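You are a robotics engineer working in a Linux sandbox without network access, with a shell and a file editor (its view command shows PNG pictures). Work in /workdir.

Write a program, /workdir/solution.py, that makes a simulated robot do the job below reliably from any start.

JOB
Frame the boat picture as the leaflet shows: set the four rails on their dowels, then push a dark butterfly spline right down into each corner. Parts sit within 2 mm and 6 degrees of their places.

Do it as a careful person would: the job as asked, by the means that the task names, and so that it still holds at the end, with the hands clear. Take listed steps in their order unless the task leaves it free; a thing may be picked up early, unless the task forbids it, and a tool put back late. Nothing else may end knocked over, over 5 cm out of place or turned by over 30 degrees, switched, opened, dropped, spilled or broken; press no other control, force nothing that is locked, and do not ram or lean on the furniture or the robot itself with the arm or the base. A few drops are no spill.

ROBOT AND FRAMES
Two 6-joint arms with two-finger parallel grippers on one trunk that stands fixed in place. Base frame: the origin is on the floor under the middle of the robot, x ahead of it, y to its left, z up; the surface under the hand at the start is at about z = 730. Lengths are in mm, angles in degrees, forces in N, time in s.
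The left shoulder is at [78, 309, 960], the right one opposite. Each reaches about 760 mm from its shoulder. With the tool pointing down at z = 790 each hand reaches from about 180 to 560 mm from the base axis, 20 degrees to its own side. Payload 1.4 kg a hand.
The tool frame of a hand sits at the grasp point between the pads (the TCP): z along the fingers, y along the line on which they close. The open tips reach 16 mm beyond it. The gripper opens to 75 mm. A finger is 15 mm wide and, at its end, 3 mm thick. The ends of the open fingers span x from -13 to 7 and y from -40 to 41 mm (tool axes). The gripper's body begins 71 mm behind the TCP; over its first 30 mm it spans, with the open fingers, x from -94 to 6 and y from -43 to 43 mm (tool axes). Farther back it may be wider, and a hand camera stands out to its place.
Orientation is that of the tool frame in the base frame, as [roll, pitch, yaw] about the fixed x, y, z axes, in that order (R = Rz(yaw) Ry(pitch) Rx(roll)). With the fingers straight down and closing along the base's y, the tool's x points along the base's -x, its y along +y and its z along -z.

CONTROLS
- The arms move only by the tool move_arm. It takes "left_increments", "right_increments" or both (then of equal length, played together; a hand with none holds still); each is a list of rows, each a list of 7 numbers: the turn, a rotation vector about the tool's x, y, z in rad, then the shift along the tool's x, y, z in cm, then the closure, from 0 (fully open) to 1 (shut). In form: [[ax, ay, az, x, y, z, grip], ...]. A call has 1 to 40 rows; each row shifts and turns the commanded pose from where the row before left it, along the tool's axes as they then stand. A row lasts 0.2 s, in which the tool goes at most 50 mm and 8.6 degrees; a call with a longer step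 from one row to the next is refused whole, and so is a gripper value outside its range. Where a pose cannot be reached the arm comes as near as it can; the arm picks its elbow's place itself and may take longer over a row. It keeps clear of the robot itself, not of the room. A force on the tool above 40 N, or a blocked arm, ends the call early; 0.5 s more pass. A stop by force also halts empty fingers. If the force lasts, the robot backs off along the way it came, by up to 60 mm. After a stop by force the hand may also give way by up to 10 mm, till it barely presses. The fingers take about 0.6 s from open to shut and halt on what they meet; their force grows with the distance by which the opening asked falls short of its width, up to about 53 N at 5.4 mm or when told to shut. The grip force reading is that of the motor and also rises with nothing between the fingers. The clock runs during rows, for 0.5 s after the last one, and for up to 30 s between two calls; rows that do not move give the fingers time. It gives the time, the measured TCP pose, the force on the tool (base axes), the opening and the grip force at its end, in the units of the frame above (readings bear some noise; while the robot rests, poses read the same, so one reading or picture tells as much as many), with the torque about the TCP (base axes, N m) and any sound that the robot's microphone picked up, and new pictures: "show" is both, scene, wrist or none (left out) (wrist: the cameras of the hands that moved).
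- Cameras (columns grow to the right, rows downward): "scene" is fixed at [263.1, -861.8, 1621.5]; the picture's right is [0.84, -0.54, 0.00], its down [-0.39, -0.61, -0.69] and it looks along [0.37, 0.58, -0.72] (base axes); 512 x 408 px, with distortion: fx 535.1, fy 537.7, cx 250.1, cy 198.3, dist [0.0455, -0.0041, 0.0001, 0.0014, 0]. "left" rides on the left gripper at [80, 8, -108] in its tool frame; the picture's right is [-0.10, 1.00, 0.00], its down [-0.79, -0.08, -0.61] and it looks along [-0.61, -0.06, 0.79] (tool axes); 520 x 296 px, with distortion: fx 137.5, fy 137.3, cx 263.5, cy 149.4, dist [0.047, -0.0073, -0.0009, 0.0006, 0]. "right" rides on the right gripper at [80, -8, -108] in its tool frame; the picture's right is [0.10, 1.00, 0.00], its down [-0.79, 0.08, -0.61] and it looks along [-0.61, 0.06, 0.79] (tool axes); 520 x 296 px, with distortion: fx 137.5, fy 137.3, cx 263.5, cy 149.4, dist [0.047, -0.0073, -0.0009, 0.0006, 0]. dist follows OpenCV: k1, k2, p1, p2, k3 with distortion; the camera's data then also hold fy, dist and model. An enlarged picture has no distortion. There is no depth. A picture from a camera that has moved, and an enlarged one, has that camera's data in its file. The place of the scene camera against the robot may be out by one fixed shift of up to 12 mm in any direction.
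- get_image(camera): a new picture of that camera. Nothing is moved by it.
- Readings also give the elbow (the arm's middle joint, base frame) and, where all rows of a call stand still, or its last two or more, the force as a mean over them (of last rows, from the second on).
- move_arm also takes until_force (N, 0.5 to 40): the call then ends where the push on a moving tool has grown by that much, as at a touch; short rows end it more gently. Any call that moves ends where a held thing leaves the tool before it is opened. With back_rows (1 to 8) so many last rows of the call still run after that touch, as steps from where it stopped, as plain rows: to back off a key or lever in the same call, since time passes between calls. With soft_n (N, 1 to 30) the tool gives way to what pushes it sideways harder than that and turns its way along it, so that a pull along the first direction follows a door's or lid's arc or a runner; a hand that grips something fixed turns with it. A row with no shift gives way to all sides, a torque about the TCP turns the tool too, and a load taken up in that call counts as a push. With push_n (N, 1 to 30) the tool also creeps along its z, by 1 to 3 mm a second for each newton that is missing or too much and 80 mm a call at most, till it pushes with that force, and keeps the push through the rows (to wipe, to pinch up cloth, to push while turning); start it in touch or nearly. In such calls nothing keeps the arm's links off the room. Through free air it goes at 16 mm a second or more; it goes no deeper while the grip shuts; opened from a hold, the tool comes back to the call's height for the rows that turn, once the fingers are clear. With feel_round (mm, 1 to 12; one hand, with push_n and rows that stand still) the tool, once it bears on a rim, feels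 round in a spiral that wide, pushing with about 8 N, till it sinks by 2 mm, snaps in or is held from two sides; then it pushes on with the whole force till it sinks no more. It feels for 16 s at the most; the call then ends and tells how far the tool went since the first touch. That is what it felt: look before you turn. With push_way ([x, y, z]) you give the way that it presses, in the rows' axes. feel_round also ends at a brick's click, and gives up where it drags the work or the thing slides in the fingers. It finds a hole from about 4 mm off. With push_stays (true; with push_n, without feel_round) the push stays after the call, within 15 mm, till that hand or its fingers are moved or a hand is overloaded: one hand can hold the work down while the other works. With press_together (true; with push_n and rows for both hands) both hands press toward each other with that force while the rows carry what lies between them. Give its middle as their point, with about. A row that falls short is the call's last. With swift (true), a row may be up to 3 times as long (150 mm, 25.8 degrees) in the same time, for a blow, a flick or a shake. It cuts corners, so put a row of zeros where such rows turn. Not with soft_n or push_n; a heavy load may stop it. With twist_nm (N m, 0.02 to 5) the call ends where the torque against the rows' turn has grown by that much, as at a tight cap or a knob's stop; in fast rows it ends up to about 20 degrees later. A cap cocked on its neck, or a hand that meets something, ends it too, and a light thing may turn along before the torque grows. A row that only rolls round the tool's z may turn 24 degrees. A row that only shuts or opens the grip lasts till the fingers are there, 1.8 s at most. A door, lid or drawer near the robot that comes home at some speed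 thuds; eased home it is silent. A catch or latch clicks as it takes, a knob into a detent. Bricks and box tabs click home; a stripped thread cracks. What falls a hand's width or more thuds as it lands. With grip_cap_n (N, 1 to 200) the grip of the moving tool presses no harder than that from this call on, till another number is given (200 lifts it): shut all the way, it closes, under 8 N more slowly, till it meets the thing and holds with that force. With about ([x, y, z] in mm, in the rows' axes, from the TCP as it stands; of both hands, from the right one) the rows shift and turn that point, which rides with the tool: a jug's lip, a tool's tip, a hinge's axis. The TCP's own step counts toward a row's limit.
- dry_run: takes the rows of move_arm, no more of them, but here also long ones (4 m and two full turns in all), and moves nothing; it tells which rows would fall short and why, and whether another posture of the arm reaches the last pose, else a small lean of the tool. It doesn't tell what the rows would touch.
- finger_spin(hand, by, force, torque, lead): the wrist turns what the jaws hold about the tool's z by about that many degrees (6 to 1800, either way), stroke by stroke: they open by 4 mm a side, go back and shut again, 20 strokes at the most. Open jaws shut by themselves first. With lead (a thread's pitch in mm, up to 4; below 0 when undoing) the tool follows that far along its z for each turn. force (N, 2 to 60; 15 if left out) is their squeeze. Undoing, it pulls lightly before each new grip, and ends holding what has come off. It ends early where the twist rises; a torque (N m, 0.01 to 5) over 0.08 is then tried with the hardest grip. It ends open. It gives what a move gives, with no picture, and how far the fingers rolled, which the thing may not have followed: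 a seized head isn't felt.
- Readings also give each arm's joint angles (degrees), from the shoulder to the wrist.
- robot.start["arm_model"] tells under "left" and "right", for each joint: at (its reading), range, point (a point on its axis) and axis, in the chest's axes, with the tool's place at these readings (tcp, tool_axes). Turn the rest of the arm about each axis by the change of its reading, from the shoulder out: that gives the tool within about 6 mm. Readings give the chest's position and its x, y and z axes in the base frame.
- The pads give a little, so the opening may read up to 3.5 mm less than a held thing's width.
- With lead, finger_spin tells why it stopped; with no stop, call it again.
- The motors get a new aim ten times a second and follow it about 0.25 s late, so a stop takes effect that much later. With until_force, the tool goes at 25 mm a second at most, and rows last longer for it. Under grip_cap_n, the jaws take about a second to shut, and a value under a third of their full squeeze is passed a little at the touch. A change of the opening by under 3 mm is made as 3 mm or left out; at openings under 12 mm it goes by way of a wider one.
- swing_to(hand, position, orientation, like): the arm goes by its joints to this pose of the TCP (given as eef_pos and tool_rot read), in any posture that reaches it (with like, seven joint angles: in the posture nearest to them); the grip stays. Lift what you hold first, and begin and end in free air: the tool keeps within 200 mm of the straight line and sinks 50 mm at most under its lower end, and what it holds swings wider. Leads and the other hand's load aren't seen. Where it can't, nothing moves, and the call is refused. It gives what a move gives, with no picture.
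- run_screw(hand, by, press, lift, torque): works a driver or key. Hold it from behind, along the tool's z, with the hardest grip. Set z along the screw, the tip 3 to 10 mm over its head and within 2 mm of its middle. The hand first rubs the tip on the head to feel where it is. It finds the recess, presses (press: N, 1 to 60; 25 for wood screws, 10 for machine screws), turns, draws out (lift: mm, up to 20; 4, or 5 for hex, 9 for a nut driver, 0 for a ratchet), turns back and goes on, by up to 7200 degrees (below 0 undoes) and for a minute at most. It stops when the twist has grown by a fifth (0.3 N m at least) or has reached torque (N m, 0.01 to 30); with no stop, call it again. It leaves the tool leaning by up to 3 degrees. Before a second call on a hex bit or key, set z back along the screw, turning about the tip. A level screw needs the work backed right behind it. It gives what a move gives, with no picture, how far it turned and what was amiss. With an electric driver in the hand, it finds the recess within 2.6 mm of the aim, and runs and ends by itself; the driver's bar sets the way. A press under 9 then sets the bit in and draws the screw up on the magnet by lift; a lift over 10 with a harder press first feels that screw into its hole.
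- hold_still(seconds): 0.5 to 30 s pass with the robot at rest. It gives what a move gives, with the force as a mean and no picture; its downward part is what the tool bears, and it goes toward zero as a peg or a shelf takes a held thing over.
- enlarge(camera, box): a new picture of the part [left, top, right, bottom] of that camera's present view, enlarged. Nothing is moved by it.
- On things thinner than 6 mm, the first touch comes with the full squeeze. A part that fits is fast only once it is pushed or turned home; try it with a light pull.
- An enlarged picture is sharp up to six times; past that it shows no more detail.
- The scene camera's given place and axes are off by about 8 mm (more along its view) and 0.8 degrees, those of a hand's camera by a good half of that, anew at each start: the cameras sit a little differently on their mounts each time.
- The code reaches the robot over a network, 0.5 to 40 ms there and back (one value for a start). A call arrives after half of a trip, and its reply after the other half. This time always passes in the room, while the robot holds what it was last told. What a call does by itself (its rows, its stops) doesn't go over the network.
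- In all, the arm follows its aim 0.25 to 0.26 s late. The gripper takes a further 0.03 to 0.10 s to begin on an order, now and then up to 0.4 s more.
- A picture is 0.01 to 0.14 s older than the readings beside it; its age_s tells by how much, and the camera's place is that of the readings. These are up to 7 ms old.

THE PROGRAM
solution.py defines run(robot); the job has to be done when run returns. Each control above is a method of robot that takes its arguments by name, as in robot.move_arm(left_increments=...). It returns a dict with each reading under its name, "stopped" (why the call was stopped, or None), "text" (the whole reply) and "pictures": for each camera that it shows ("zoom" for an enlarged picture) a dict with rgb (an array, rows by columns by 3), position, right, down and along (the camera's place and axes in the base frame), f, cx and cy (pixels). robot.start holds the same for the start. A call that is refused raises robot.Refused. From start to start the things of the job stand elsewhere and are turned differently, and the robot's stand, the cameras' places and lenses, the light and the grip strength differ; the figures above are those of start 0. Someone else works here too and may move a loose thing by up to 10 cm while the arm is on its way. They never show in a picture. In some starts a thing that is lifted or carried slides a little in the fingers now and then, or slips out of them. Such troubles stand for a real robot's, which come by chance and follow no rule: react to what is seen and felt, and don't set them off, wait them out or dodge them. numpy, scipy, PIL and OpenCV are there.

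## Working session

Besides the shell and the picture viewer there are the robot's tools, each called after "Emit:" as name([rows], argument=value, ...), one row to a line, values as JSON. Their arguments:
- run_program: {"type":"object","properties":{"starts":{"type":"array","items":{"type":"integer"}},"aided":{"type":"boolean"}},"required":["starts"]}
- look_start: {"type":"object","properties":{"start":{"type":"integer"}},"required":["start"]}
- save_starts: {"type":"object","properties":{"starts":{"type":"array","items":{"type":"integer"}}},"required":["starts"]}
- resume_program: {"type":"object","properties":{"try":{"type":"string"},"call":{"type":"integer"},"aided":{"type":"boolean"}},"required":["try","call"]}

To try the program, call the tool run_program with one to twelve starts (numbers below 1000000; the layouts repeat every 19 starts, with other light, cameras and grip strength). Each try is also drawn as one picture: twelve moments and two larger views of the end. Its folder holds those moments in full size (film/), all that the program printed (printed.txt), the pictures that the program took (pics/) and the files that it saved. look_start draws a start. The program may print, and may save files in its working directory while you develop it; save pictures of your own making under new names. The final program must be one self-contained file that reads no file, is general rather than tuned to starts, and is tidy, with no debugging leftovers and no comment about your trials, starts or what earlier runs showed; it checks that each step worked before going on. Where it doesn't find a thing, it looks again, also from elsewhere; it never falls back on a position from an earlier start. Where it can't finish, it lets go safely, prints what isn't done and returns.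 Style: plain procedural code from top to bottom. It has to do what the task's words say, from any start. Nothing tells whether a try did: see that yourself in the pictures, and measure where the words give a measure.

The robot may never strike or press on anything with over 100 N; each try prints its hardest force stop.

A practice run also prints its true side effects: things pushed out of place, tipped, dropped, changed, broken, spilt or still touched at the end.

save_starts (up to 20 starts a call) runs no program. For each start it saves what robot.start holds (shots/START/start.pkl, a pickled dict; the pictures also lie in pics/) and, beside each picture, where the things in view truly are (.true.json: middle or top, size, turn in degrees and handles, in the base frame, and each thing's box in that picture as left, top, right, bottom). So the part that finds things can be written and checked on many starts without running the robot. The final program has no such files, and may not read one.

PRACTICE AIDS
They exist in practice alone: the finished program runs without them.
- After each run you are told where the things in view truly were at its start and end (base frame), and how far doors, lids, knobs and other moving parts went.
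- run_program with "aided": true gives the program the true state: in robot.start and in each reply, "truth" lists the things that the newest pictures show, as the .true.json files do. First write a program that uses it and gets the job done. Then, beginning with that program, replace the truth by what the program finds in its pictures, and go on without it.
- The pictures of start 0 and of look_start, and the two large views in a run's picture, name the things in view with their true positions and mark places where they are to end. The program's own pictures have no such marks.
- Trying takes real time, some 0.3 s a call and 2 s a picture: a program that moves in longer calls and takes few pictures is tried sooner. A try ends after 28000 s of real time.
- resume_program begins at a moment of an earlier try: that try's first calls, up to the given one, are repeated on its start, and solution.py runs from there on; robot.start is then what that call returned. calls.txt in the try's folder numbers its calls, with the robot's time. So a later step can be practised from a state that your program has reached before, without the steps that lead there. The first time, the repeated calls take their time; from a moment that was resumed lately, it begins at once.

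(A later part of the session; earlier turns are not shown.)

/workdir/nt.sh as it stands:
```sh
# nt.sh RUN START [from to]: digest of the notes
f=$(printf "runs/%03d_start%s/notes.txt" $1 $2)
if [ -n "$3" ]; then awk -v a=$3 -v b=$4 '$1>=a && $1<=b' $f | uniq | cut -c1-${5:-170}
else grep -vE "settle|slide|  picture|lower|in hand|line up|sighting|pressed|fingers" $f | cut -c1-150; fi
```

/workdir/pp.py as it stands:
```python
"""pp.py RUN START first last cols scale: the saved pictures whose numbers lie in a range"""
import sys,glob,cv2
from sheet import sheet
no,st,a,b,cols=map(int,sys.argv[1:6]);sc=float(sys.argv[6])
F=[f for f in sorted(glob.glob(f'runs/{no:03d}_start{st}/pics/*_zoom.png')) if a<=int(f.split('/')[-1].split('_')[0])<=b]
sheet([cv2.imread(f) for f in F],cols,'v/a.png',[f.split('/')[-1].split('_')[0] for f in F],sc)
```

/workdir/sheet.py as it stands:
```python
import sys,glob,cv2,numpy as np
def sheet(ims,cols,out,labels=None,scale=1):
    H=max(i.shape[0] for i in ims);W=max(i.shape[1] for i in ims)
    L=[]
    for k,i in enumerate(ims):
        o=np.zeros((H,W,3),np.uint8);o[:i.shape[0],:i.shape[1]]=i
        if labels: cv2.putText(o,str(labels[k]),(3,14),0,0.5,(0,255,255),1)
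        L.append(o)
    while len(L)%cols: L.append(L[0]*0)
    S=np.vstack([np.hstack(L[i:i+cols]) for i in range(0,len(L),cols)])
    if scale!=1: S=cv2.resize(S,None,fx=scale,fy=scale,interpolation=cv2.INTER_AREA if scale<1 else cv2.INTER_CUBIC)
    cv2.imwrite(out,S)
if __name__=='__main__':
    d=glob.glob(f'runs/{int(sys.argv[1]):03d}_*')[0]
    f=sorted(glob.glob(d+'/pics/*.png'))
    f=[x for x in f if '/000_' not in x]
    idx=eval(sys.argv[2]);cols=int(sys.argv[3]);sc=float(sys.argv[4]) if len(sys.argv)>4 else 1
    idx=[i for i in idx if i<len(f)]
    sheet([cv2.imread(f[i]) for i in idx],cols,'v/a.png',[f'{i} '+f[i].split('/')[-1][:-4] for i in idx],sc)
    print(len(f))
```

Emit:
run_program(starts=[322,323,324,325,326,327,328,329,330,331,332,333])

```text
start 322: the program ran to its end; ended at 1035 s after 880 calls; force stops 0; side effects: none; picture: runs/035_start322/film.png
truly, at the start (base frame, mm): boat picture middle [693.0, -18.0, 744.0], turned -88.0 degrees; long rail middle [677.0, 291.0, 746.0], turned -87.0 degrees; short rail middle [567.0, 291.0, 746.0], turned -100.0 degrees; butterfly spline middle [434.0, 299.0, 742.0], turned -65.0 degrees; butterfly spline middle [485.0, 142.0, 742.0], turned 34.0 degrees; long rail middle [654.0, -383.0, 746.0], turned -118.0 degrees; short rail middle [592.0, -309.0, 746.0], turned 80.0 degrees; butterfly spline middle [498.0, -226.0, 751.0], turned -119.0 degrees; butterfly spline middle [512.0, -322.0, 751.0], turned -18.0 degrees; right rail board middle [585.0, -318.0, 734.0], turned -103.0 degrees
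truly, at the end (base frame, mm): boat picture middle [381.0, -36.0, 744.0], turned -96.0 degrees; long rail middle [304.0, -27.0, 751.0], turned -96.0 degrees; short rail middle [392.0, 60.0, 751.0], turned 173.0 degrees; butterfly spline middle [317.0, 65.0, 756.0], turned -141.0 degrees; butterfly spline middle [465.0, 48.0, 756.0], turned 128.0 degrees; long rail middle [458.0, -45.0, 751.0], turned 83.0 degrees; short rail middle [370.0, -132.0, 751.0], turned -7.0 degrees; butterfly spline middle [444.0, -137.0, 756.0], turned -142.0 degrees; butterfly spline middle [297.0, -120.0, 756.0], turned -52.0 degrees; right rail board middle [585.0, -318.0, 734.0], turned -103.0 degrees; left rail board middle [597.0, 286.0, 734.0], turned -87.0 degrees
The picture is framed.

start 323: the program ran to its end; ended at 825 s after 703 calls; force stops 0; side effects: none; picture: runs/035_start323/film.png
truly, at the start (base frame, mm): boat picture middle [614.0, -62.0, 744.0], turned -165.0 degrees; long rail middle [628.0, 230.0, 746.0], turned -90.0 degrees; short rail middle [553.0, 220.0, 746.0], turned -87.0 degrees; butterfly spline middle [478.0, 250.0, 751.0], turned -80.0 degrees; butterfly spline middle [366.0, 134.0, 742.0], turned 4.0 degrees; long rail middle [614.0, -413.0, 746.0], turned 98.0 degrees; short rail middle [541.0, -347.0, 746.0], turned 82.0 degrees; butterfly spline middle [455.0, -240.0, 751.0], turned 49.0 degrees; butterfly spline middle [458.0, -346.0, 751.0], turned -131.0 degrees; right rail board middle [534.0, -356.0, 734.0], turned -101.0 degrees; left rail board middle [548.0, 230.0, 734.0], turned -90.0 degrees
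truly, at the end (base frame, mm): boat picture middle [379.0, -21.0, 744.0], turned 175.0 degrees; long rail middle [386.0, 56.0, 751.0], turned 175.0 degrees; short rail middle [283.0, -13.0, 751.0], turned -95.0 degrees; butterfly spline middle [293.0, 61.0, 756.0], turned -142.0 degrees; butterfly spline middle [479.0, 45.0, 756.0], turned -50.0 degrees; long rail middle [372.0, -98.0, 751.0], turned -5.0 degrees; short rail middle [475.0, -29.0, 751.0], turned 85.0 degrees; butterfly spline middle [280.0, -87.0, 756.0], turned 130.0 degrees; butterfly spline middle [465.0, -102.0, 756.0], turned -140.0 degrees; right rail board middle [534.0, -356.0, 734.0], turned -101.0 degrees; left rail board middle [548.0, 230.0, 734.0], turned -90.0 degrees
The picture is framed.

start 324: the program ran to its end; ended at 973 s after 830 calls; force stops 0; side effects: none; picture: runs/035_start324/film.png
truly, at the start (base frame, mm): boat picture middle [552.0, 42.0, 744.0], turned 86.0 degrees; long rail middle [665.0, 442.0, 744.0], turned -59.0 degrees; short rail middle [538.0, 368.0, 746.0], turned -86.0 degrees; butterfly spline middle [463.0, 397.0, 751.0], turned -79.0 degrees; butterfly spline middle [415.0, 333.0, 751.0], turned 113.0 degrees; long rail middle [661.0, -296.0, 744.0], turned 103.0 degrees; short rail middle [518.0, -257.0, 746.0], turned -92.0 degrees; butterfly spline middle [440.0, -154.0, 751.0], turned 65.0 degrees; butterfly spline middle [447.0, -318.0, 751.0], turned -171.0 degrees; right rail board middle [530.0, -264.0, 734.0], turned -89.0 degrees; left rail board middle [533.0, 378.0, 734.0], turned -89.0 degrees
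truly, at the end (base frame, mm): boat picture middle [391.0, 29.0, 744.0], turned 96.0 degrees; long rail middle [468.0, 38.0, 751.0], turned 96.0 degrees; short rail middle [381.0, 125.0, 751.0], turned -174.0 degrees; butterfly spline middle [455.0, 130.0, 756.0], turned -39.0 degrees; butterfly spline middle [307.0, 114.0, 756.0], turned 51.0 degrees; long rail middle [315.0, 21.0, 751.0], turned -84.0 degrees; short rail middle [401.0, -66.0, 751.0], turned 6.0 degrees; butterfly spline middle [474.0, -54.0, 756.0], turned 51.0 degrees; butterfly spline middle [328.0, -71.0, 756.0], turned -39.0 degrees; left rail board middle [533.0, 378.0, 734.0], turned -89.0 degrees; right rail board middle [530.0, -264.0, 734.0], turned -89.0 degrees
A long rail slipped out of the right hand.
The picture is framed.

start 325: the program ran to its end; ended at 2073 s after 1433 calls; force stops 0; side effects: none; picture: runs/035_start325/film.png
truly, at the start (base frame, mm): boat picture middle [714.0, 91.0, 744.0], turned -84.0 degrees; long rail middle [694.0, 408.0, 745.0], turned 75.0 degrees; short rail middle [569.0, 379.0, 746.0], turned -95.0 degrees; butterfly spline middle [499.0, 419.0, 751.0], turned -88.0 degrees; butterfly spline middle [481.0, 302.0, 751.0], turned -62.0 degrees; long rail middle [647.0, -263.0, 746.0], turned -64.0 degrees; short rail middle [548.0, -194.0, 746.0], turned -88.0 degrees; butterfly spline middle [463.0, -168.0, 751.0], turned -51.0 degrees; butterfly spline middle [465.0, -217.0, 751.0], turned -75.0 degrees; right rail board middle [560.0, -216.0, 734.0], turned -93.0 degrees
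truly, at the end (base frame, mm): boat picture middle [740.0, 54.0, 744.0], turned -92.0 degrees; long rail middle [356.0, 377.0, 737.0], turned 104.0 degrees; short rail middle [569.0, 379.0, 746.0], turned -95.0 degrees; butterfly spline middle [499.0, 419.0, 751.0], turned -88.0 degrees; butterfly spline middle [481.0, 302.0, 751.0], turned -62.0 degrees; long rail middle [363.0, -395.0, 737.0], turned 72.0 degrees; short rail middle [548.0, -194.0, 746.0], turned -88.0 degrees; butterfly spline middle [464.0, -168.0, 751.0], turned -51.0 degrees; butterfly spline middle [465.0, -217.0, 751.0], turned -75.0 degrees; left rail board middle [565.0, 389.0, 734.0], turned -98.0 degrees; right rail board middle [560.0, -216.0, 734.0], turned -93.0 degrees
A long rail slipped out of the left hand.
A long rail slipped out of the left hand.
A long rail slipped out of the left hand.
A long rail slipped out of the left hand.
Not in place: 2 long rail(s), 2 short rail(s), 4 spline(s).

start 326: the program ran to its end; ended at 1013 s after 857 calls; force stops 0; side effects: none; picture: runs/035_start326/film.png
truly, at the start (base frame, mm): boat picture middle [535.0, 149.0, 744.0], turned -101.0 degrees; long rail middle [659.0, 471.0, 744.0], turned -131.0 degrees; short rail middle [512.0, 447.0, 746.0], turned 77.0 degrees; butterfly spline middle [454.0, 484.0, 751.0], turned -85.0 degrees; butterfly spline middle [414.0, 396.0, 751.0], turned -91.0 degrees; long rail middle [618.0, -203.0, 746.0], turned 75.0 degrees; short rail middle [548.0, -174.0, 746.0], turned 78.0 degrees; butterfly spline middle [409.0, -4.0, 742.0], turned -44.0 degrees; butterfly spline middle [468.0, -183.0, 751.0], turned -20.0 degrees; right rail board middle [541.0, -182.0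, 734.0], turned -105.0 degrees; left rail board middle [522.0, 457.0, 734.0], turned -95.0 degrees
truly, at the end (base frame, mm): boat picture middle [389.0, 52.0, 744.0], turned -129.0 degrees; long rail middle [328.0, 100.0, 751.0], turned -129.0 degrees; short rail middle [449.0, 127.0, 751.0], turned 142.0 degrees; butterfly spline middle [389.0, 171.0, 756.0], turned -174.0 degrees; butterfly spline middle [505.0, 79.0, 756.0], turned -84.0 degrees; long rail middle [449.0, 4.0, 751.0], turned 51.0 degrees; short rail middle [329.0, -23.0, 751.0], turned -38.0 degrees; butterfly spline middle [389.0, -67.0, 756.0], turned 6.0 degrees; butterfly spline middle [272.0, 25.0, 756.0], turned -83.0 degrees; left rail board middle [522.0, 457.0, 734.0], turned -95.0 degrees; right rail board middle [541.0, -182.0, 734.0], turned -105.0 degrees
The picture is framed.

start 327: the program ran to its end; ended at 901 s after 720 calls; force stops 0; side effects: none; picture: runs/035_start327/film.png
truly, at the start (base frame, mm): boat picture middle [611.0, 88.0, 744.0], turned 10.0 degrees; long rail middle [628.0, 380.0, 746.0], turned -90.0 degrees; short rail middle [519.0, 384.0, 746.0], turned -93.0 degrees; butterfly spline middle [478.0, 400.0, 751.0], turned -80.0 degrees; butterfly spline middle [382.0, 316.0, 742.0], turned -53.0 degrees; long rail middle [625.0, -233.0, 746.0], turned 95.0 degrees; short rail middle [550.0, -230.0, 746.0], turned 98.0 degrees; butterfly spline middle [355.0, -117.0, 742.0], turned -74.0 degrees; butterfly spline middle [477.0, -265.0, 751.0], turned 0.0 degrees; right rail board middle [546.0, -240.0, 734.0], turned -85.0 degrees; left rail board middle [548.0, 380.0, 734.0], turned -90.0 degrees
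truly, at the end (base frame, mm): boat picture middle [364.0, 22.0, 744.0], turned 93.0 degrees; long rail middle [441.0, 26.0, 751.0], turned 93.0 degrees; short rail middle [359.0, 118.0, 751.0], turned -177.0 degrees; butterfly spline middle [433.0, 118.0, 756.0], turned -41.0 degrees; butterfly spline middle [285.0, 112.0, 756.0], turned -132.0 degrees; long rail middle [287.0, 19.0, 751.0], turned -87.0 degrees; short rail middle [368.0, -73.0, 751.0], turned 3.0 degrees; butterfly spline middle [294.0, -74.0, 756.0], turned -43.0 degrees; butterfly spline middle [442.0, -67.0, 756.0], turned 47.0 degrees; left rail board middle [548.0, 380.0, 734.0], turned -90.0 degrees; right rail board middle [546.0, -240.0, 734.0], turned -85.0 degrees
The picture is framed.

start 328: the program ran to its end; ended at 768 s after 705 calls; force stops 0; side effects: none; picture: runs/035_start328/film.png
truly, at the start (base frame, mm): boat picture middle [516.0, 19.0, 744.0], turned -90.0 degrees; long rail middle [646.0, 333.0, 746.0], turned 59.0 degrees; short rail middle [488.0, 391.0, 746.0], turned -173.0 degrees; butterfly spline middle [437.0, 295.0, 751.0], turned -23.0 degrees; butterfly spline middle [416.0, 203.0, 751.0], turned 46.0 degrees; long rail middle [604.0, -277.0, 746.0], turned 90.0 degrees; short rail middle [529.0, -267.0, 746.0], turned 93.0 degrees; butterfly spline middle [424.0, -181.0, 751.0], turned 69.0 degrees; butterfly spline middle [454.0, -297.0, 751.0], turned -5.0 degrees; left rail board middle [523.0, 297.0, 734.0], turned -96.0 degrees; right rail board middle [524.0, -277.0, 734.0], turned -90.0 degrees
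truly, at the end (base frame, mm): boat picture middle [391.0, -20.0, 744.0], turned -109.0 degrees; long rail middle [318.0, 6.0, 751.0], turned -110.0 degrees; short rail middle [423.0, 71.0, 751.0], turned 161.0 degrees; butterfly spline middle [353.0, 93.0, 756.0], turned -155.0 degrees; butterfly spline middle [492.0, 43.0, 756.0], turned 116.0 degrees; long rail middle [464.0, -46.0, 751.0], turned 71.0 degrees; short rail middle [360.0, -111.0, 751.0], turned -20.0 degrees; butterfly spline middle [291.0, -83.0, 756.0], turned 117.0 degrees; butterfly spline middle [431.0, -133.0, 756.0], turned 25.0 degrees; left rail board middle [523.0, 297.0, 734.0], turned -96.0 degrees; right rail board middle [523.0, -279.0, 734.0], turned -90.0 degrees
The picture is framed.

start 329: the program ran to its end; ended at 871 s after 714 calls; force stops 0; side effects: none; picture: runs/035_start329/film.png
truly, at the start (base frame, mm): boat picture middle [579.0, 69.0, 744.0], turned 80.0 degrees; long rail middle [597.0, 433.0, 746.0], turned -1.0 degrees; short rail middle [493.0, 290.0, 746.0], turned -33.0 degrees; butterfly spline middle [463.0, 388.0, 751.0], turned -79.0 degrees; butterfly spline middle [388.0, 238.0, 742.0], turned -92.0 degrees; long rail middle [629.0, -258.0, 746.0], turned 78.0 degrees; short rail middle [544.0, -257.0, 746.0], turned 77.0 degrees; butterfly spline middle [457.0, -143.0, 751.0], turned -170.0 degrees; butterfly spline middle [464.0, -266.0, 751.0], turned -21.0 degrees; left rail board middle [534.0, 370.0, 734.0], turned -89.0 degrees; right rail board middle [537.0, -265.0, 734.0], turned -106.0 degrees
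truly, at the end (base frame, mm): boat picture middle [369.0, 20.0, 744.0], turned 97.0 degrees; long rail middle [445.0, 30.0, 751.0], turned 98.0 degrees; short rail middle [357.0, 116.0, 751.0], turned -173.0 degrees; butterfly spline middle [430.0, 122.0, 756.0], turned -38.0 degrees; butterfly spline middle [284.0, 104.0, 756.0], turned -128.0 degrees; long rail middle [293.0, 11.0, 751.0], turned -83.0 degrees; short rail middle [381.0, -75.0, 751.0], turned 7.0 degrees; butterfly spline middle [308.0, -81.0, 756.0], turned -37.0 degrees; butterfly spline middle [454.0, -63.0, 756.0], turned -128.0 degrees; left rail board middle [534.0, 370.0, 734.0], turned -89.0 degrees; right rail board middle [537.0, -265.0, 734.0], turned -106.0 degrees
The picture is framed.

start 330: the program ran to its end; ended at 827 s after 675 calls; force stops 0; side effects: none; picture: runs/035_start330/film.png
truly, at the start (base frame, mm): boat picture middle [501.0, 116.0, 744.0], turned -165.0 degrees; long rail middle [604.0, 444.0, 746.0], turned 82.0 degrees; short rail middle [534.0, 393.0, 746.0], turned -77.0 degrees; butterfly spline middle [455.0, 410.0, 751.0], turned -70.0 degrees; butterfly spline middle [455.0, 315.0, 751.0], turned -141.0 degrees; long rail middle [628.0, -190.0, 746.0], turned 90.0 degrees; short rail middle [558.0, -202.0, 746.0], turned -82.0 degrees; butterfly spline middle [409.0, -91.0, 736.0], turned -93.0 degrees; butterfly spline middle [479.0, -185.0, 751.0], turned 179.0 degrees; left rail board middle [528.0, 402.0, 734.0], turned -80.0 degrees; right rail board middle [548.0, -190.0, 734.0], turned -90.0 degrees
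truly, at the end (base frame, mm): boat picture middle [392.0, 75.0, 744.0], turned -134.0 degrees; long rail middle [336.0, 129.0, 751.0], turned -134.0 degrees; short rail middle [459.0, 144.0, 751.0], turned 136.0 degrees; butterfly spline middle [404.0, 193.0, 756.0], turned 180.0 degrees; butterfly spline middle [510.0, 90.0, 756.0], turned -89.0 degrees; long rail middle [448.0, 21.0, 751.0], turned 46.0 degrees; short rail middle [325.0, 6.0, 751.0], turned -44.0 degrees; butterfly spline middle [274.0, 60.0, 756.0], turned 91.0 degrees; butterfly spline middle [381.0, -44.0, 756.0], turned 1.0 degrees; left rail board middle [528.0, 402.0, 734.0], turned -80.0 degrees; right rail board middle [547.0, -190.0, 734.0], turned -90.0 degrees
The picture is framed.

start 331: the program ran to its end; ended at 925 s after 785 calls; force stops 0; side effects: none; picture: runs/035_start331/film.png
truly, at the start (base frame, mm): boat picture middle [622.0, 4.0, 744.0], turned -38.0 degrees; long rail middle [615.0, 299.0, 746.0], turned -103.0 degrees; short rail middle [532.0, 329.0, 746.0], turned 89.0 degrees; butterfly spline middle [473.0, 353.0, 751.0], turned -93.0 degrees; butterfly spline middle [423.0, 255.0, 751.0], turned 4.0 degrees; long rail middle [602.0, -362.0, 746.0], turned 60.0 degrees; short rail middle [512.0, -288.0, 746.0], turned 90.0 degrees; butterfly spline middle [425.0, -251.0, 751.0], turned -146.0 degrees; butterfly spline middle [431.0, -351.0, 751.0], turned -111.0 degrees; right rail board middle [507.0, -298.0, 734.0], turned -93.0 degrees; left rail board middle [537.0, 317.0, 734.0], turned -103.0 degrees
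truly, at the end (base frame, mm): boat picture middle [390.0, 46.0, 744.0], turned -79.0 degrees; long rail middle [466.0, 61.0, 751.0], turned 102.0 degrees; short rail middle [371.0, 140.0, 751.0], turned -169.0 degrees; butterfly spline middle [444.0, 151.0, 756.0], turned -34.0 degrees; butterfly spline middle [299.0, 122.0, 756.0], turned 57.0 degrees; long rail middle [314.0, 30.0, 751.0], turned -79.0 degrees; short rail middle [409.0, -48.0, 751.0], turned 11.0 degrees; butterfly spline middle [336.0, -60.0, 756.0], turned -31.0 degrees; butterfly spline middle [482.0, -31.0, 756.0], turned 56.0 degrees; right rail board middle [507.0, -298.0, 734.0], turned -93.0 degrees; left rail board middle [537.0, 317.0, 734.0], turned -103.0 degrees
The picture is framed.

start 332: the program ran to its end; ended at 896 s after 836 calls; force stops 0; side effects: none; picture: runs/035_start332/film.png
truly, at the start (base frame, mm): boat picture middle [610.0, 62.0, 744.0], turned -5.0 degrees; long rail middle [620.0, 342.0, 746.0], turned -84.0 degrees; short rail middle [547.0, 325.0, 746.0], turned -81.0 degrees; butterfly spline middle [473.0, 328.0, 751.0], turned -26.0 degrees; butterfly spline middle [412.0, 205.0, 736.0], turned -92.0 degrees; long rail middle [611.0, -311.0, 746.0], turned -79.0 degrees; short rail middle [506.0, -314.0, 746.0], turned 98.0 degrees; butterfly spline middle [429.0, -147.0, 751.0], turned -142.0 degrees; butterfly spline middle [445.0, -300.0, 751.0], turned -21.0 degrees; left rail board middle [541.0, 334.0, 734.0], turned -84.0 degrees; right rail board middle [521.0, -263.0, 734.0], turned -92.0 degrees
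truly, at the end (base frame, mm): boat picture middle [385.0, 18.0, 744.0], turned 4.0 degrees; long rail middle [379.0, 95.0, 751.0], turned -176.0 degrees; short rail middle [481.0, 25.0, 751.0], turned 94.0 degrees; butterfly spline middle [286.0, 86.0, 756.0], turned -131.0 degrees; butterfly spline middle [472.0, 98.0, 756.0], turned -41.0 degrees; long rail middle [390.0, -58.0, 751.0], turned 4.0 degrees; short rail middle [289.0, 12.0, 751.0], turned -86.0 degrees; butterfly spline middle [297.0, -62.0, 756.0], turned -41.0 degrees; butterfly spline middle [483.0, -49.0, 756.0], turned -131.0 degrees; left rail board middle [541.0, 334.0, 734.0], turned -84.0 degrees; right rail board middle [521.0, -263.0, 734.0], turned -92.0 degrees
The picture is framed.

start 333: the program ran to its end; ended at 903 s after 802 calls; force stops 0; side effects: none; picture: runs/035_start333/film.png
truly, at the start (base frame, mm): boat picture middle [533.0, 29.0, 744.0], turned 154.0 degrees; long rail middle [669.0, 407.0, 746.0], turned 51.0 degrees; short rail middle [554.0, 322.0, 746.0], turned -86.0 degrees; butterfly spline middle [460.0, 413.0, 751.0], turned 161.0 degrees; butterfly spline middle [472.0, 286.0, 751.0], turned -36.0 degrees; long rail middle [655.0, -287.0, 746.0], turned -70.0 degrees; short rail middle [547.0, -247.0, 746.0], turned 93.0 degrees; butterfly spline middle [412.0, -140.0, 741.0], turned 84.0 degrees; butterfly spline middle [472.0, -277.0, 751.0], turned -5.0 degrees; left rail board middle [548.0, 332.0, 734.0], turned -89.0 degrees; right rail board middle [542.0, -257.0, 734.0], turned -90.0 degrees
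truly, at the end (base frame, mm): boat picture middle [388.0, 9.0, 744.0], turned -166.0 degrees; long rail middle [369.0, 83.0, 751.0], turned -166.0 degrees; short rail middle [481.0, 32.0, 751.0], turned 104.0 degrees; butterfly spline middle [279.0, 58.0, 756.0], turned 60.0 degrees; butterfly spline middle [460.0, 103.0, 756.0], turned -31.0 degrees; long rail middle [407.0, -66.0, 751.0], turned 14.0 degrees; short rail middle [295.0, -15.0, 751.0], turned -76.0 degrees; butterfly spline middle [497.0, -40.0, 756.0], turned -121.0 degrees; butterfly spline middle [315.0, -86.0, 756.0], turned -31.0 degrees; left rail board middle [548.0, 332.0, 734.0], turned -89.0 degrees; right rail board middle [542.0, -257.0, 734.0], turned -90.0 degrees
The picture is framed.
```

View /workdir/runs/035_start325/film.png

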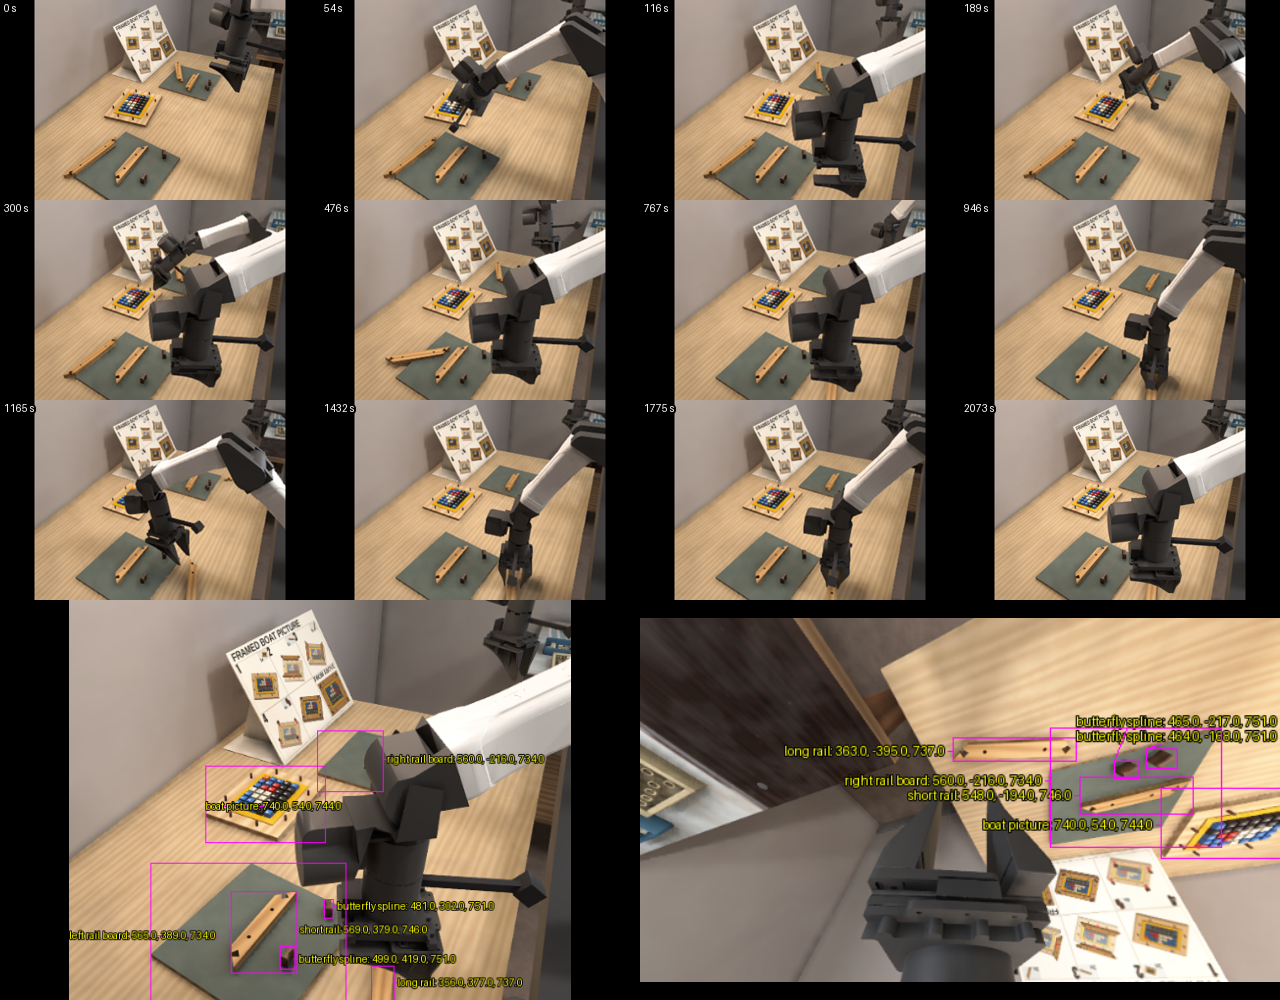

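```bash
cd /workdir && awk '{printf "%s:%s:%s ", $1,$2,substr($4,1,2)}' runs/035_start325/calls.txt | fold -w 220 | sed -n 5,14p; ls runs/035_start325/pics | grep png | tr '\n' ' ' | sed 's/_zoom.png//g' | cut -c1-600; python pp.py 35 325 24 175 7 0.5
```

```text
:132.6:en 82:134.8:mo 83:134.8:en 84:137.1:mo 85:137.1:en 86:142.7:mo 87:142.8:en 88:145.1:mo 89:145.1:en 90:148.8:mo 91:148.8:en 92:151.0:mo 93:151.0:en 94:155.4:mo 95:159.5:mo 96:159.6:en 97:164.2:mo 98:164.2:en 99:166
.4:mo 100:169.5:mo 101:174.2:mo 102:174.3:en 103:176.1:mo 104:177.0:mo 105:178.3:mo 106:179.2:mo 107:180.6:mo 108:181.7:mo 109:182.8:mo 110:184.0:mo 111:184.9:mo 112:186.0:mo 113:187.4:mo 114:189.3:mo 115:193.0:mo 116:19
3.1:en 117:195.7:mo 118:195.8:en 119:197.7:mo 120:201.4:mo 121:201.4:en 122:205.0:mo 123:205.0:en 124:207.5:mo 125:207.5:en 126:209.4:mo 127:214.3:mo 128:219.3:mo 129:219.3:en 130:221.5:mo 131:221.5:en 132:225.8:mo 133:2
25.8:en 134:227.2:mo 135:231.0:mo 136:231.0:en 137:233.2:mo 138:233.2:en 139:237.7:mo 140:237.7:en 141:239.2:mo 142:242.9:mo 143:243.0:en 144:245.2:mo 145:245.2:en 146:249.0:mo 147:249.0:en 148:250.5:mo 149:254.2:mo 150:
254.2:en 151:256.4:mo 152:256.5:en 153:260.2:mo 154:260.3:en 155:261.8:mo 156:265.5:mo 157:265.5:en 158:267.7:mo 159:267.7:en 160:271.5:mo 161:271.5:en 162:273.0:mo 163:276.7:mo 164:276.8:en 165:278.9:mo 166:279.0:en 167
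:282.8:mo 168:282.8:en 169:284.2:mo 170:288.0:mo 171:288.0:en 172:290.2:mo 173:290.2:en 174:294.5:mo 175:294.5:en 176:296.0:mo 177:299.7:mo 178:299.7:en 179:301.9:mo 180:301.9:en 181:305.7:mo 182:305.8:en 183:307.2:mo 18
4:311.0:mo 185:311.0:en 186:313.2:mo 187:313.2:en 188:317.0:mo 189:317.0:en 190:318.5:mo 191:322.3:mo 192:322.3:en 193:324.5:mo 194:324.5:en 195:328.3:mo 196:328.3:en 197:329.8:mo 198:333.5:mo 199:333.5:en 200:335.7:mo 2
01:335.8:en 202:339.5:mo 203:339.5:en 204:341.0:mo 205:344.7:mo 206:344.7:en 207:346.9:mo 208:346.9:en 209:350.7:mo 210:350.7:en 211:352.3:mo 212:356.0:mo 213:356.0:en 214:358.2:mo 215:358.2:en 216:362.0:mo 217:362.1:en 
218:363.5:mo 219:367.2:mo 220:367.2:en 221:369.4:mo 222:369.5:en 223:373.7:mo 224:373.7:en 225:377.9:mo 226:382.2:mo 227:382.2:en 228:385.3:mo 229:385.3:en 230:388.4:mo 231:388.4:en 232:390.9:mo 233:390.9:en 234:395.1:mo
 235:399.6:mo 236:399.6:en 237:402.3:mo 238:402.3:en 239:405.4:mo 240:405.5:en 241:408.4:mo 242:408.4:en 243:414.1:mo 244:417.9:mo 245:417.9:en 246:417.9:en 247:419.9:mo 248:422.6:mo 249:422.6:en 250:422.7:en 251:424.7:m
000_left.png 000_right.png 000_scene.png 005 006 008 009 011 012 017 018 021 022 024 025 029 032 034 037 039 042 044 047 049 053 056 058 061 063 065 068 070 073 075 078 080 082 085 087 090 094 096 099 1003 1004 1015 1016 1019 101 1020 1028 1029 103 1040 1041 1044 1045 1053 1054 1064 1065 1068 1069 106 1077 1078 1089 108 1090 1093 1094 1102 1103 110 1114 1115 1118 1119 1126 1127 1137 1138 113 1141 1142 1152 1153 1164 1165 1168 1169 1177 1178 117 1188 1189 1192 1193 119 1201 1202 1214 1215 1218 1219 1229 1230 1241 1242 1245 1246 124 1253 1254 1266 1267 1270 1271 1278 1279 1282 1283 1284 1294 129
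```

View /workdir/v/a.png

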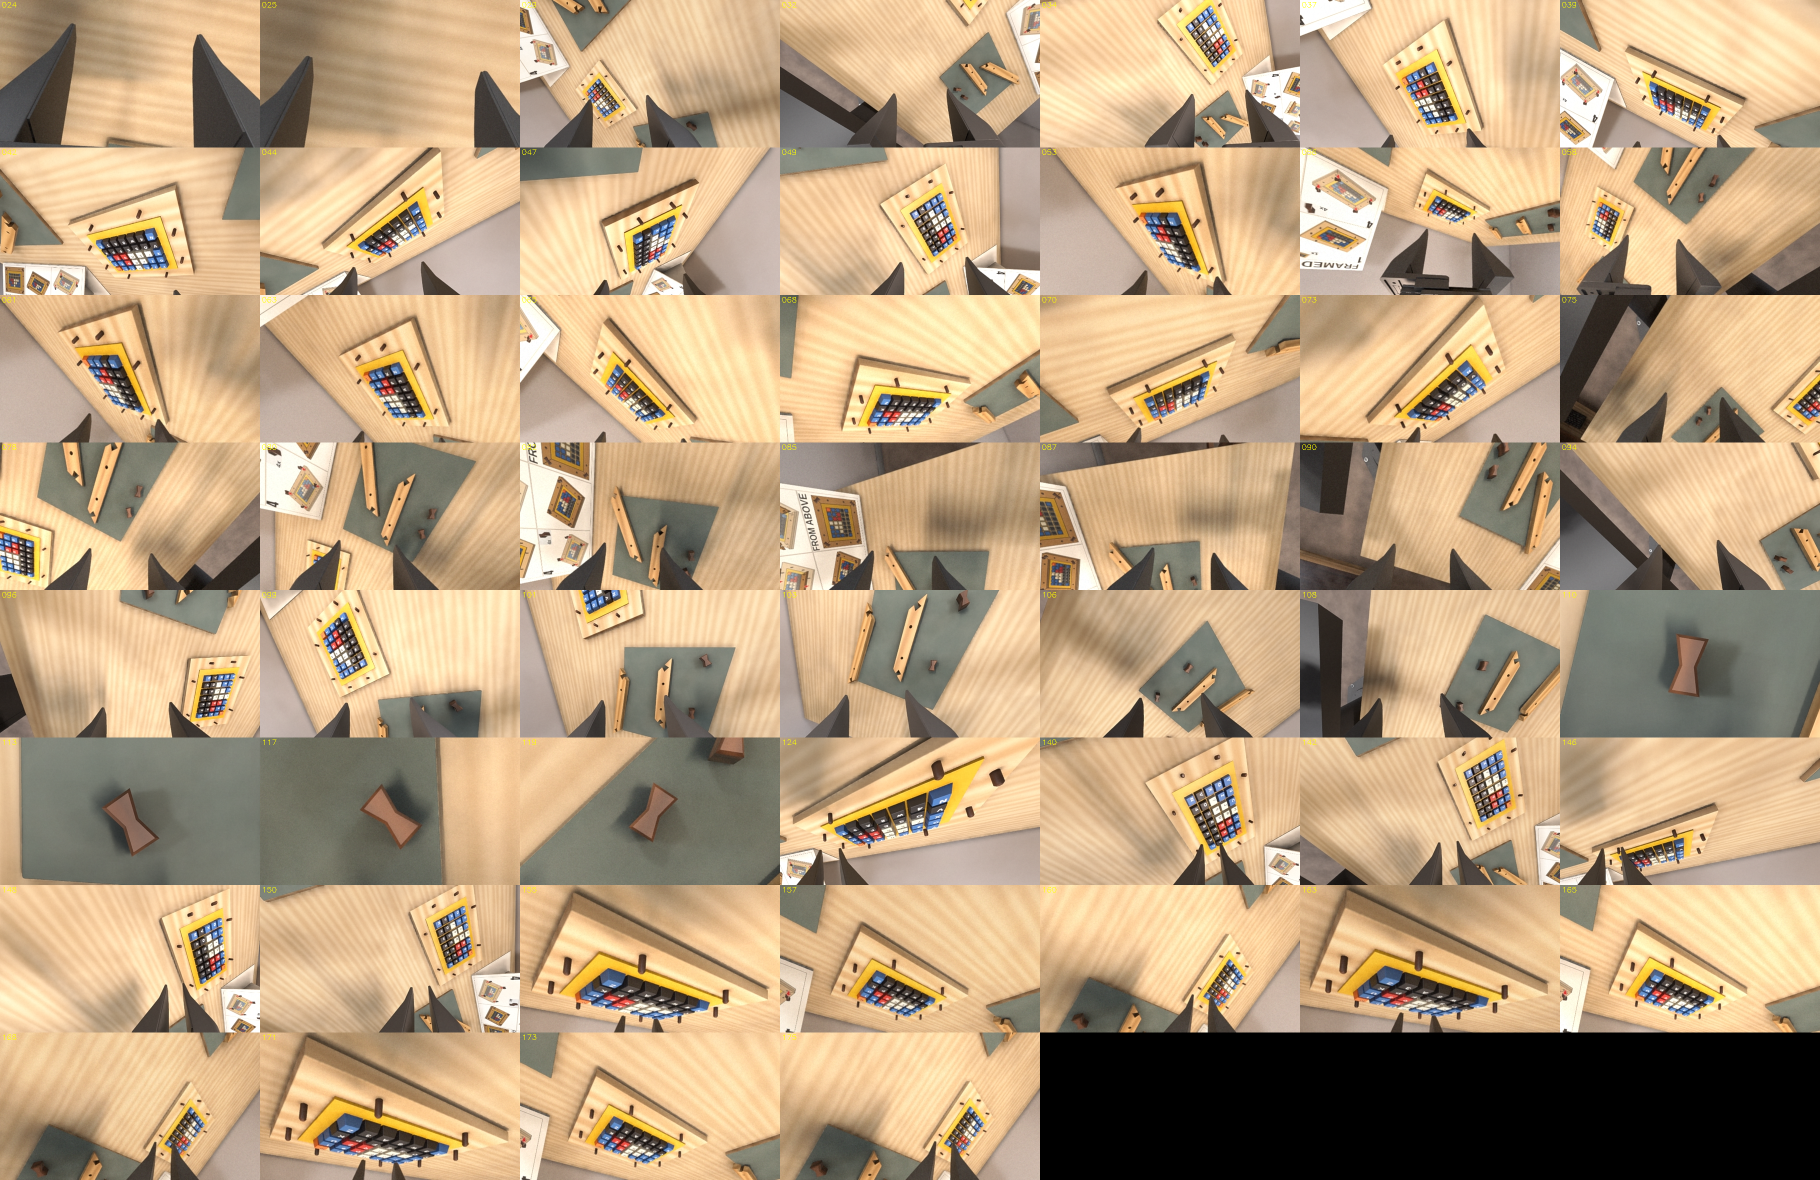

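```bash
cd /workdir && sh mk.sh && cp solution.py ver/036.py; grep -n "def tow_picture" -A 26 src/h_do.py
```

```text
22:def tow_picture(plan):
23-    """Pull the picture some way toward where both arms can work on it, after clearing its way."""
24-    note("tow", plan.hand, plan.pitch, plan.cost, plan.gain, plan.pull, plan.handle, len(plan.struck), plan.end)  #dev
25-    if plan.struck:
26-        clear_one_of(plan.struck)
27-        return
28-    hand, W.tows = plan.hand, W.tows + 1
29-    set_opening(hand, plan.width + 14)
30-    if travel(hand, raised(W.picture @ plan.hold, HOVER)) and see_picture(hand):
31-        goal = W.picture @ plan.hold
32-        pull = plan.pull * min(1, (150 - 2 * plan.pitch) / np.linalg.norm(plan.pull))
33-        while np.linalg.norm(pull) > 10 and (clearance(shifted(goal, pull), plan.width, [STAND]) < 0
34-                                             or not within_reach(hand, shifted(goal, pull), 0)):
35-            pull *= 0.9
36-        if grasp(hand, goal, plan.width):
37-            slide(hand, pull)
38-            W.picture = shifted(W.picture, flat((tool_pose(hand) - goal)[:3, 3]))
39-            W.place += 1
40-        let_go(hand, plan.width + 14)
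41-    find_picture(hand)
42-    look_around(hand, W.picture[:3, 3] - (110, 0, 0))
43-
44-
45-def measure_grip(views):
46-    """Fit the held part, which may have slid in the fingers. False if it isn't seen."""
47-    held, tool = W.held, views[0].tool
48-    rail = held.kind in RAILS
```

Emit:
run_program(starts=[325])

```text
start 325: the program ran to its end; ended at 997 s after 822 calls; force stops 1, the hardest at 40 N; side effects: none; picture: runs/036_start325/film.png
truly, at the start (base frame, mm): boat picture middle [714.0, 91.0, 744.0], turned -84.0 degrees; long rail middle [694.0, 408.0, 745.0], turned 75.0 degrees; short rail middle [569.0, 379.0, 746.0], turned -95.0 degrees; butterfly spline middle [499.0, 419.0, 751.0], turned -88.0 degrees; butterfly spline middle [481.0, 302.0, 751.0], turned -62.0 degrees; long rail middle [647.0, -263.0, 746.0], turned -64.0 degrees; short rail middle [548.0, -194.0, 746.0], turned -88.0 degrees; butterfly spline middle [463.0, -168.0, 751.0], turned -51.0 degrees; butterfly spline middle [465.0, -217.0, 751.0], turned -75.0 degrees; right rail board middle [560.0, -216.0, 734.0], turned -93.0 degrees
truly, at the end (base frame, mm): boat picture middle [378.0, 56.0, 744.0], turned -83.0 degrees; long rail middle [454.0, 66.0, 751.0], turned 97.0 degrees; short rail middle [366.0, 152.0, 751.0], turned -173.0 degrees; butterfly spline middle [439.0, 157.0, 756.0], turned -38.0 degrees; butterfly spline middle [293.0, 140.0, 756.0], turned -127.0 degrees; long rail middle [302.0, 47.0, 751.0], turned -83.0 degrees; short rail middle [390.0, -39.0, 751.0], turned -173.0 degrees; butterfly spline middle [316.0, -46.0, 756.0], turned -38.0 degrees; butterfly spline middle [463.0, -27.0, 756.0], turned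 -127.0 degrees; left rail board middle [565.0, 389.0, 734.0], turned -98.0 degrees; right rail board middle [560.0, -216.0, 734.0], turned -93.0 degrees
A short rail slipped out of the right hand.
The picture is framed.
calls 823 cpu 59 t 997.3
```

```bash
cd /workdir && sh nt.sh 36 325 20 200 190 | head -120; grep -n STOPPED runs/036_start325/notes.txt
```

```text
22 fingers right 0.97
25     picture 0.59 458 [0.1, 0.2, -2.0, -3.2, -4.3, 3.7]
29     picture 0.88 680 [-1.2, -3.2, -14.3, 3.0, 0.2, 1.0]
29   sighting left 1.48 [726.4, 99.0] 97.41
31     picture 0.95 795 [4.7, -1.7, -0.2, -0.0, -0.1, 0.3]
31   sighting left 1.79 [726.3, 101.8] 97.71
33     picture 0.83 654 [-0.9, -2.3, -0.9, 0.2, 0.1, -0.0]
33     picture 0.84 656 [-0.9, -0.7, -0.9, 0.2, 0.1, 1.7]
33   sighting left 1.98 [726.9, 99.7] 97.19
35     picture 0.92 813 [-2.8, 0.3, -0.6, 0.3, -0.0, -0.3]
35   sighting left 2.66 [727.5, 97.0] 96.68
37     picture 0.89 710 [1.4, -1.0, 0.6, -0.2, -0.3, 0.3]
37   sighting left 3.02 [727.6, 97.0] 96.75
39     picture 0.83 707 [-2.6, 1.5, 1.5, -0.3, 0.1, -0.2]
39     picture 0.84 710 [2.4, 1.3, 1.5, -0.3, 0.1, 0.5]
39   sighting left 3.64 [727.7, 97.5] 96.94
41     picture 0.89 791 [0.5, 0.2, -1.0, 0.0, -0.0, 0.1]
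41   sighting left 0.31 [727.7, 97.6] 96.95
44     picture 0.51 398 [-4.7, -9.8, -0.4, -3.2, -3.7, -1.6]
44     picture 0.47 366 [-7.6, -0.3, -9.7, -3.2, -2.0, 4.7]
46     picture 0.62 547 [6.6, -13.3, -5.6, -5.1, -1.4, -3.6]
46     picture 0.55 485 [4.1, -6.5, -7.4, -2.0, -2.4, 1.9]
48     picture 0.9 733 [-1.8, 9.6, 9.4, -1.4, -3.4, -2.7]
48   sighting right 7.0 [718.1, 87.3] 96.37
50     picture 0.9 716 [-2.7, -3.5, 2.2, 0.1, -0.1, -0.5]
50   sighting right 3.37 [718.9, 87.7] 96.32
52     picture 0.89 791 [-1.6, -1.9, 0.5, 0.0, -0.2, -0.2]
52   sighting right 1.8 [719.2, 87.6] 96.3
54     picture 0.85 669 [-1.9, -1.0, 0.3, 0.2, 0.2, -0.2]
54     picture 0.85 671 [-0.0, 1.6, 0.3, 0.2, 0.2, 0.1]
54   sighting right 2.46 [718.9, 87.2] 96.15
56     picture 0.55 490 [4.5, -10.9, -5.5, -2.5, 2.1, -1.7]
56     picture 0.88 738 [-2.6, 3.9, 3.2, -0.1, -0.1, 0.4]
56   sighting right 3.25 [719.0, 87.1] 96.15
58     picture 0.84 654 [-0.1, -0.6, 1.0, -0.1, -0.1, 0.1]
58     picture 0.84 655 [-0.6, 2.5, 1.0, -0.1, -0.1, 0.2]
58   sighting right 0.68 [719.0, 87.0] 96.16
60     picture 0.84 659 [-3.8, -0.5, -0.0, 0.1, 0.2, -0.5]
60     picture 0.84 658 [1.3, 0.0, -0.0, 0.1, 0.2, -0.3]
60   sighting right 4.03 [718.7, 86.7] 96.1
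91   refit spline [1.0, 137, [502.7, 417.3, 751.1], [0.4, -1.0, 4.1, 0.4, 0.2, 91.5]]
93   refit spline [1.0, 216, [485.1, 300.1, 751.4], [-3.9, 5.2, 4.4, 1.4, -0.0, 118.1]]
96   refit spline None
98   refit spline None
102   refit spline [0.97, 207, [508.5, -123.6, 750.3], [1.1, -2.4, 3.3, 0.3, 0.9, 129.5]]
104   refit spline [1.0, 163, [463.7, -221.5, 751.3], [0.3, 1.5, 4.3, 0.3, 0.7, 105.4]]
104 survey [['spline', 464.0, -221.0, 751.0, 1.0], ['long', 650.0, -270.0, 740.0, 0.92], ['short', 548.0, -197.0, 741.0, 0.99], ['spline', 485.0, 300.0, 751.0, 1.0], ['short', 574.0, 377.0, 
104 tow left 42 29.64 334.56 [-365.7, 21.2, 0.0] [-52.0, 77.0, 4.2] 0 [374.52, 56.58, 61.27, 10.08]
108     picture 0.86 635 [0.6, -1.6, 1.5, -0.1, 0.1, 0.3]
108       settle [-4.7, -2.4, 25.4] 1.16 [-1.8, -0.5, 23.5] [-11.1, 4.6, 0.9]
109       settle [-1.3, -1.9, 3.9] 0.44 [1.3, 0.0, 0.6] [-0.4, 0.2, 2.9]
110       settle [-0.9, -0.3, 0.3] 0.11 [1.9, 1.0, -1.6] [-8.0, 3.2, 2.0]
110       settle [-0.9, -0.3, 17.3] 0.11 [1.9, 1.0, 15.4] [-8.0, 3.2, 2.0]
111       settle [0.2, -0.3, 2.3] 0.11 [2.1, 0.8, 0.7] [-2.9, 1.2, 1.8]
112       settle [-0.2, -0.4, 0.2] 0.11 [1.9, 0.9, -0.6] [-6.8, 2.1, 2.4]
113   shut 5.5 6 [0.3, -0.5, 0.3] [-11.6, 5.3, 2.0]
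113       slide [-65.9, 3.8, 0.0] 3.12 [-11.6, 5.3, 2.0] 5.5
114       slide [-51.2, 2.6, -0.5] 4.66 [9.8, -2.5, -1.1] 5.5
115       slide [-30.2, -0.5, -0.5] 4.63 [9.7, -2.5, -1.0] 5.5
116       slide [-7.9, -0.9, -0.3] 4.36 [9.1, -1.6, 0.0] 5.3
117       slide [0.2, 0.4, -0.4] 4.28 [9.4, -2.7, 0.1] 5.3
122     picture 0.31 223 [-4.1, -1.3, -4.4, 0.1, -0.1, 2.4]
122     picture 0.94 695 [0.0, 0.9, -0.4, 0.2, 0.1, -0.6]
124 tow left 30 24.85 279.88 [-301.8, 2.3, 0.0] [-52.0, 77.0, 4.2] 0 [374.05, 48.67, 63.8, 8.41]
127     picture 0.9 652 [0.2, -1.3, 1.1, -0.1, 0.2, 0.2]
127       settle [-3.8, 2.2, 26.0] 1.02 [-1.4, 0.1, 23.9] [-9.9, 3.4, 0.0]
128       settle [0.3, -1.1, 2.4] 0.24 [1.9, -2.7, 0.3] [-9.7, 5.2, 1.2]
129       settle [0.8, -1.3, 2.1] 0.25 [1.6, -2.2, -1.0] [0.5, 0.0, 1.9]
130       settle [0.7, -0.5, 0.4] 0.18 [1.2, -1.5, -2.2] [0.7, -0.9, 1.3]
130       settle [0.7, -0.5, 17.4] 0.18 [1.2, -1.5, 14.8] [0.7, -0.9, 1.3]
131       settle [-0.1, -0.2, 2.8] 0.25 [0.2, -1.7, -0.1] [-1.0, -0.1, 2.3]
132       settle [-0.6, -0.3, 0.2] 0.37 [0.1, -1.6, -1.6] [1.4, -1.1, 0.5]
133   shut 5.5 6 [-0.5, 0.1, -0.2] [-6.6, 2.9, 2.0]
133       slide [-90.0, 0.7, 0.0] 3.54 [-6.6, 2.9, 2.0] 5.5
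134       slide [-79.8, 2.6, -0.8] 5.53 [9.5, -2.0, -0.6] 5.5
135       slide [-54.8, 1.5, -0.3] 5.25 [9.2, -2.6, -0.3] 5.3
136       slide [-33.4, 0.8, -0.4] 5.28 [8.2, -2.6, -0.6] 5.0
137       slide [-10.4, 1.1, -0.1] 5.27 [8.8, -2.0, -0.1] 5.0
138       slide [-1.4, -1.2, -0.0] 5.41 [8.0, -3.0, 0.8] 5.3
143     picture 0.3 209 [-3.0, -0.3, -1.8, -0.0, -0.0, 3.0]
143     picture 0.93 671 [0.6, 0.0, -0.9, 0.3, 0.1, -1.2]
145 tow left 12 17.93 199.04 [-214.5, -2.5, 0.0] [-52.0, 77.0, 4.2] 0 [373.73, 50.76, 65.11, 8.54]
148     picture 0.92 628 [-0.2, -1.4, 0.6, 0.1, 0.1, -0.0]
148       settle [-2.4, 1.3, 26.2] 1.02 [-1.4, 0.5, 24.4] [-5.4, 2.8, 1.0]
149       settle [0.4, -1.7, 3.5] 0.27 [0.5, -1.5, 0.1] [-1.0, 0.1, 2.7]
150       settle [-0.2, -0.8, 0.7] 0.27 [0.1, -0.6, -1.9] [0.5, -0.8, 1.2]
150       settle [-0.2, -0.8, 17.7] 0.27 [0.1, -0.6, 15.1] [0.5, -0.8, 1.2]
151       settle [-0.6, 0.3, 1.2] 0.17 [0.4, -1.0, -0.5] [-8.7, 4.6, 0.0]
152       settle [-0.2, -0.2, 1.1] 0.17 [0.7, -1.1, -1.2] [-9.5, 5.2, 0.7]
153   shut 5.3 6 [-0.2, -0.0, 1.2] [2.8, -2.6, 3.3]
153       slide [-126.0, -1.5, 0.0] 3.77 [2.8, -2.6, 3.3] 5.3
154       slide [-121.2, 0.7, 0.3] 7.12 [9.6, -1.4, 2.0] 5.3
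155       slide [-96.0, 1.2, 0.1] 6.51 [9.4, -0.9, 1.2] 5.3
156       slide [-76.2, 0.8, 0.2] 6.87 [9.4, -1.2, 0.2] 5.3
157       slide [-51.4, 1.1, 0.4] 6.43 [8.1, -1.6, 1.0] 5.3
158       slide [-29.8, 0.3, 0.4] 6.51 [8.0, -0.5, 1.7] 5.5
159       slide [-8.1, 0.9, 0.6] 6.48 [7.2, -1.3, 1.0] 5.5
160       slide [-0.8, 0.6, 0.5] 6.76 [7.9, -2.3, -0.6] 5.5
165     picture 0.33 234 [-6.4, -1.8, 1.2, -0.0, 0.0, -1.9]
165     picture 0.96 690 [0.4, 1.5, 0.4, 0.3, 0.1, -1.3]
167 tow left 0 1.06 96.53 [-111.2, -39.4, 0.0] [52.0, 77.0, 4.2] 0 [376.66, 53.56, 96.85, -6.3]
170     picture 0.97 470 [0.2, -2.1, -1.2, 0.2, 0.2, 0.3]
170       settle [-1.1, 2.6, 28.9] 1.02 [-1.7, 0.8, 26.2] [-2.8, 1.5, 1.6]
171       settle [-0.9, -0.1, 1.2] 0.2 [-2.5, -0.9, -0.9] [0.4, 0.0, 2.6]
172       settle [-0.8, -0.1, 1.1] 0.2 [-2.0, -0.8, -1.6] [-0.7, 0.9, 2.8]
172       settle [-0.8, -0.1, 18.1] 0.2 [-2.0, -0.8, 15.4] [-0.7, 0.9, 2.8]
173       settle [-2.4, -0.3, 2.3] 0.2 [-2.4, -1.0, -0.9] [-0.2, -0.5, 1.5]
174       settle [-0.4, -1.0, -0.1] 0.08 [-1.2, -0.8, -2.3] [-5.8, 2.2, 1.7]
175   shut 5.5 6 [-0.3, -0.6, -0.0] [-1.5, 1.1, 3.2]
175       slide [-111.2, -39.4, 0.0] 4.28 [-1.5, 1.1, 3.2] 5.5
176       slide [-101.3, -35.5, 0.3] 6.58 [7.7, 1.5, 5.2] 5.5
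177       slide [-81.4, -27.0, 0.3] 6.83 [8.2, 1.5, 6.3] 5.5
178       slide [-61.7, -19.5, 0.6] 6.7 [7.7, 2.1, 7.6] 5.3
179       slide [-40.8, -12.1, 0.4] 6.92 [7.3, 1.0, 8.2] 5.3
180       slide [-18.7, -5.3, 0.5] 6.66 [7.6, 1.5, 7.7] 5.5
181       slide [1.1, -0.9, 0.4] 6.6 [8.8, 1.5, 7.4] 5.3
186     picture 0.27 187 [-0.7, -0.3, -3.2, -0.0, 0.0, 0.8]
186     picture 0.93 646 [0.5, 1.0, 1.5, 0.2, -0.1, 0.6]
190     picture 0.94 660 [3.0, -0.3, -0.9, 0.8, -0.3, 0.3]
190   sighting left 12.9 [380.9, 56.6] 96.78
356:492 STOPPED stopped in row 1 (left hand): the force on the tool passed its limit at 40 N (the readings are from after the stop); the commanded pose is now the measured one
374:516 STOPPED stopped in row 10 (right hand): the held thing left the tool; the commanded pose is now the measured one
```

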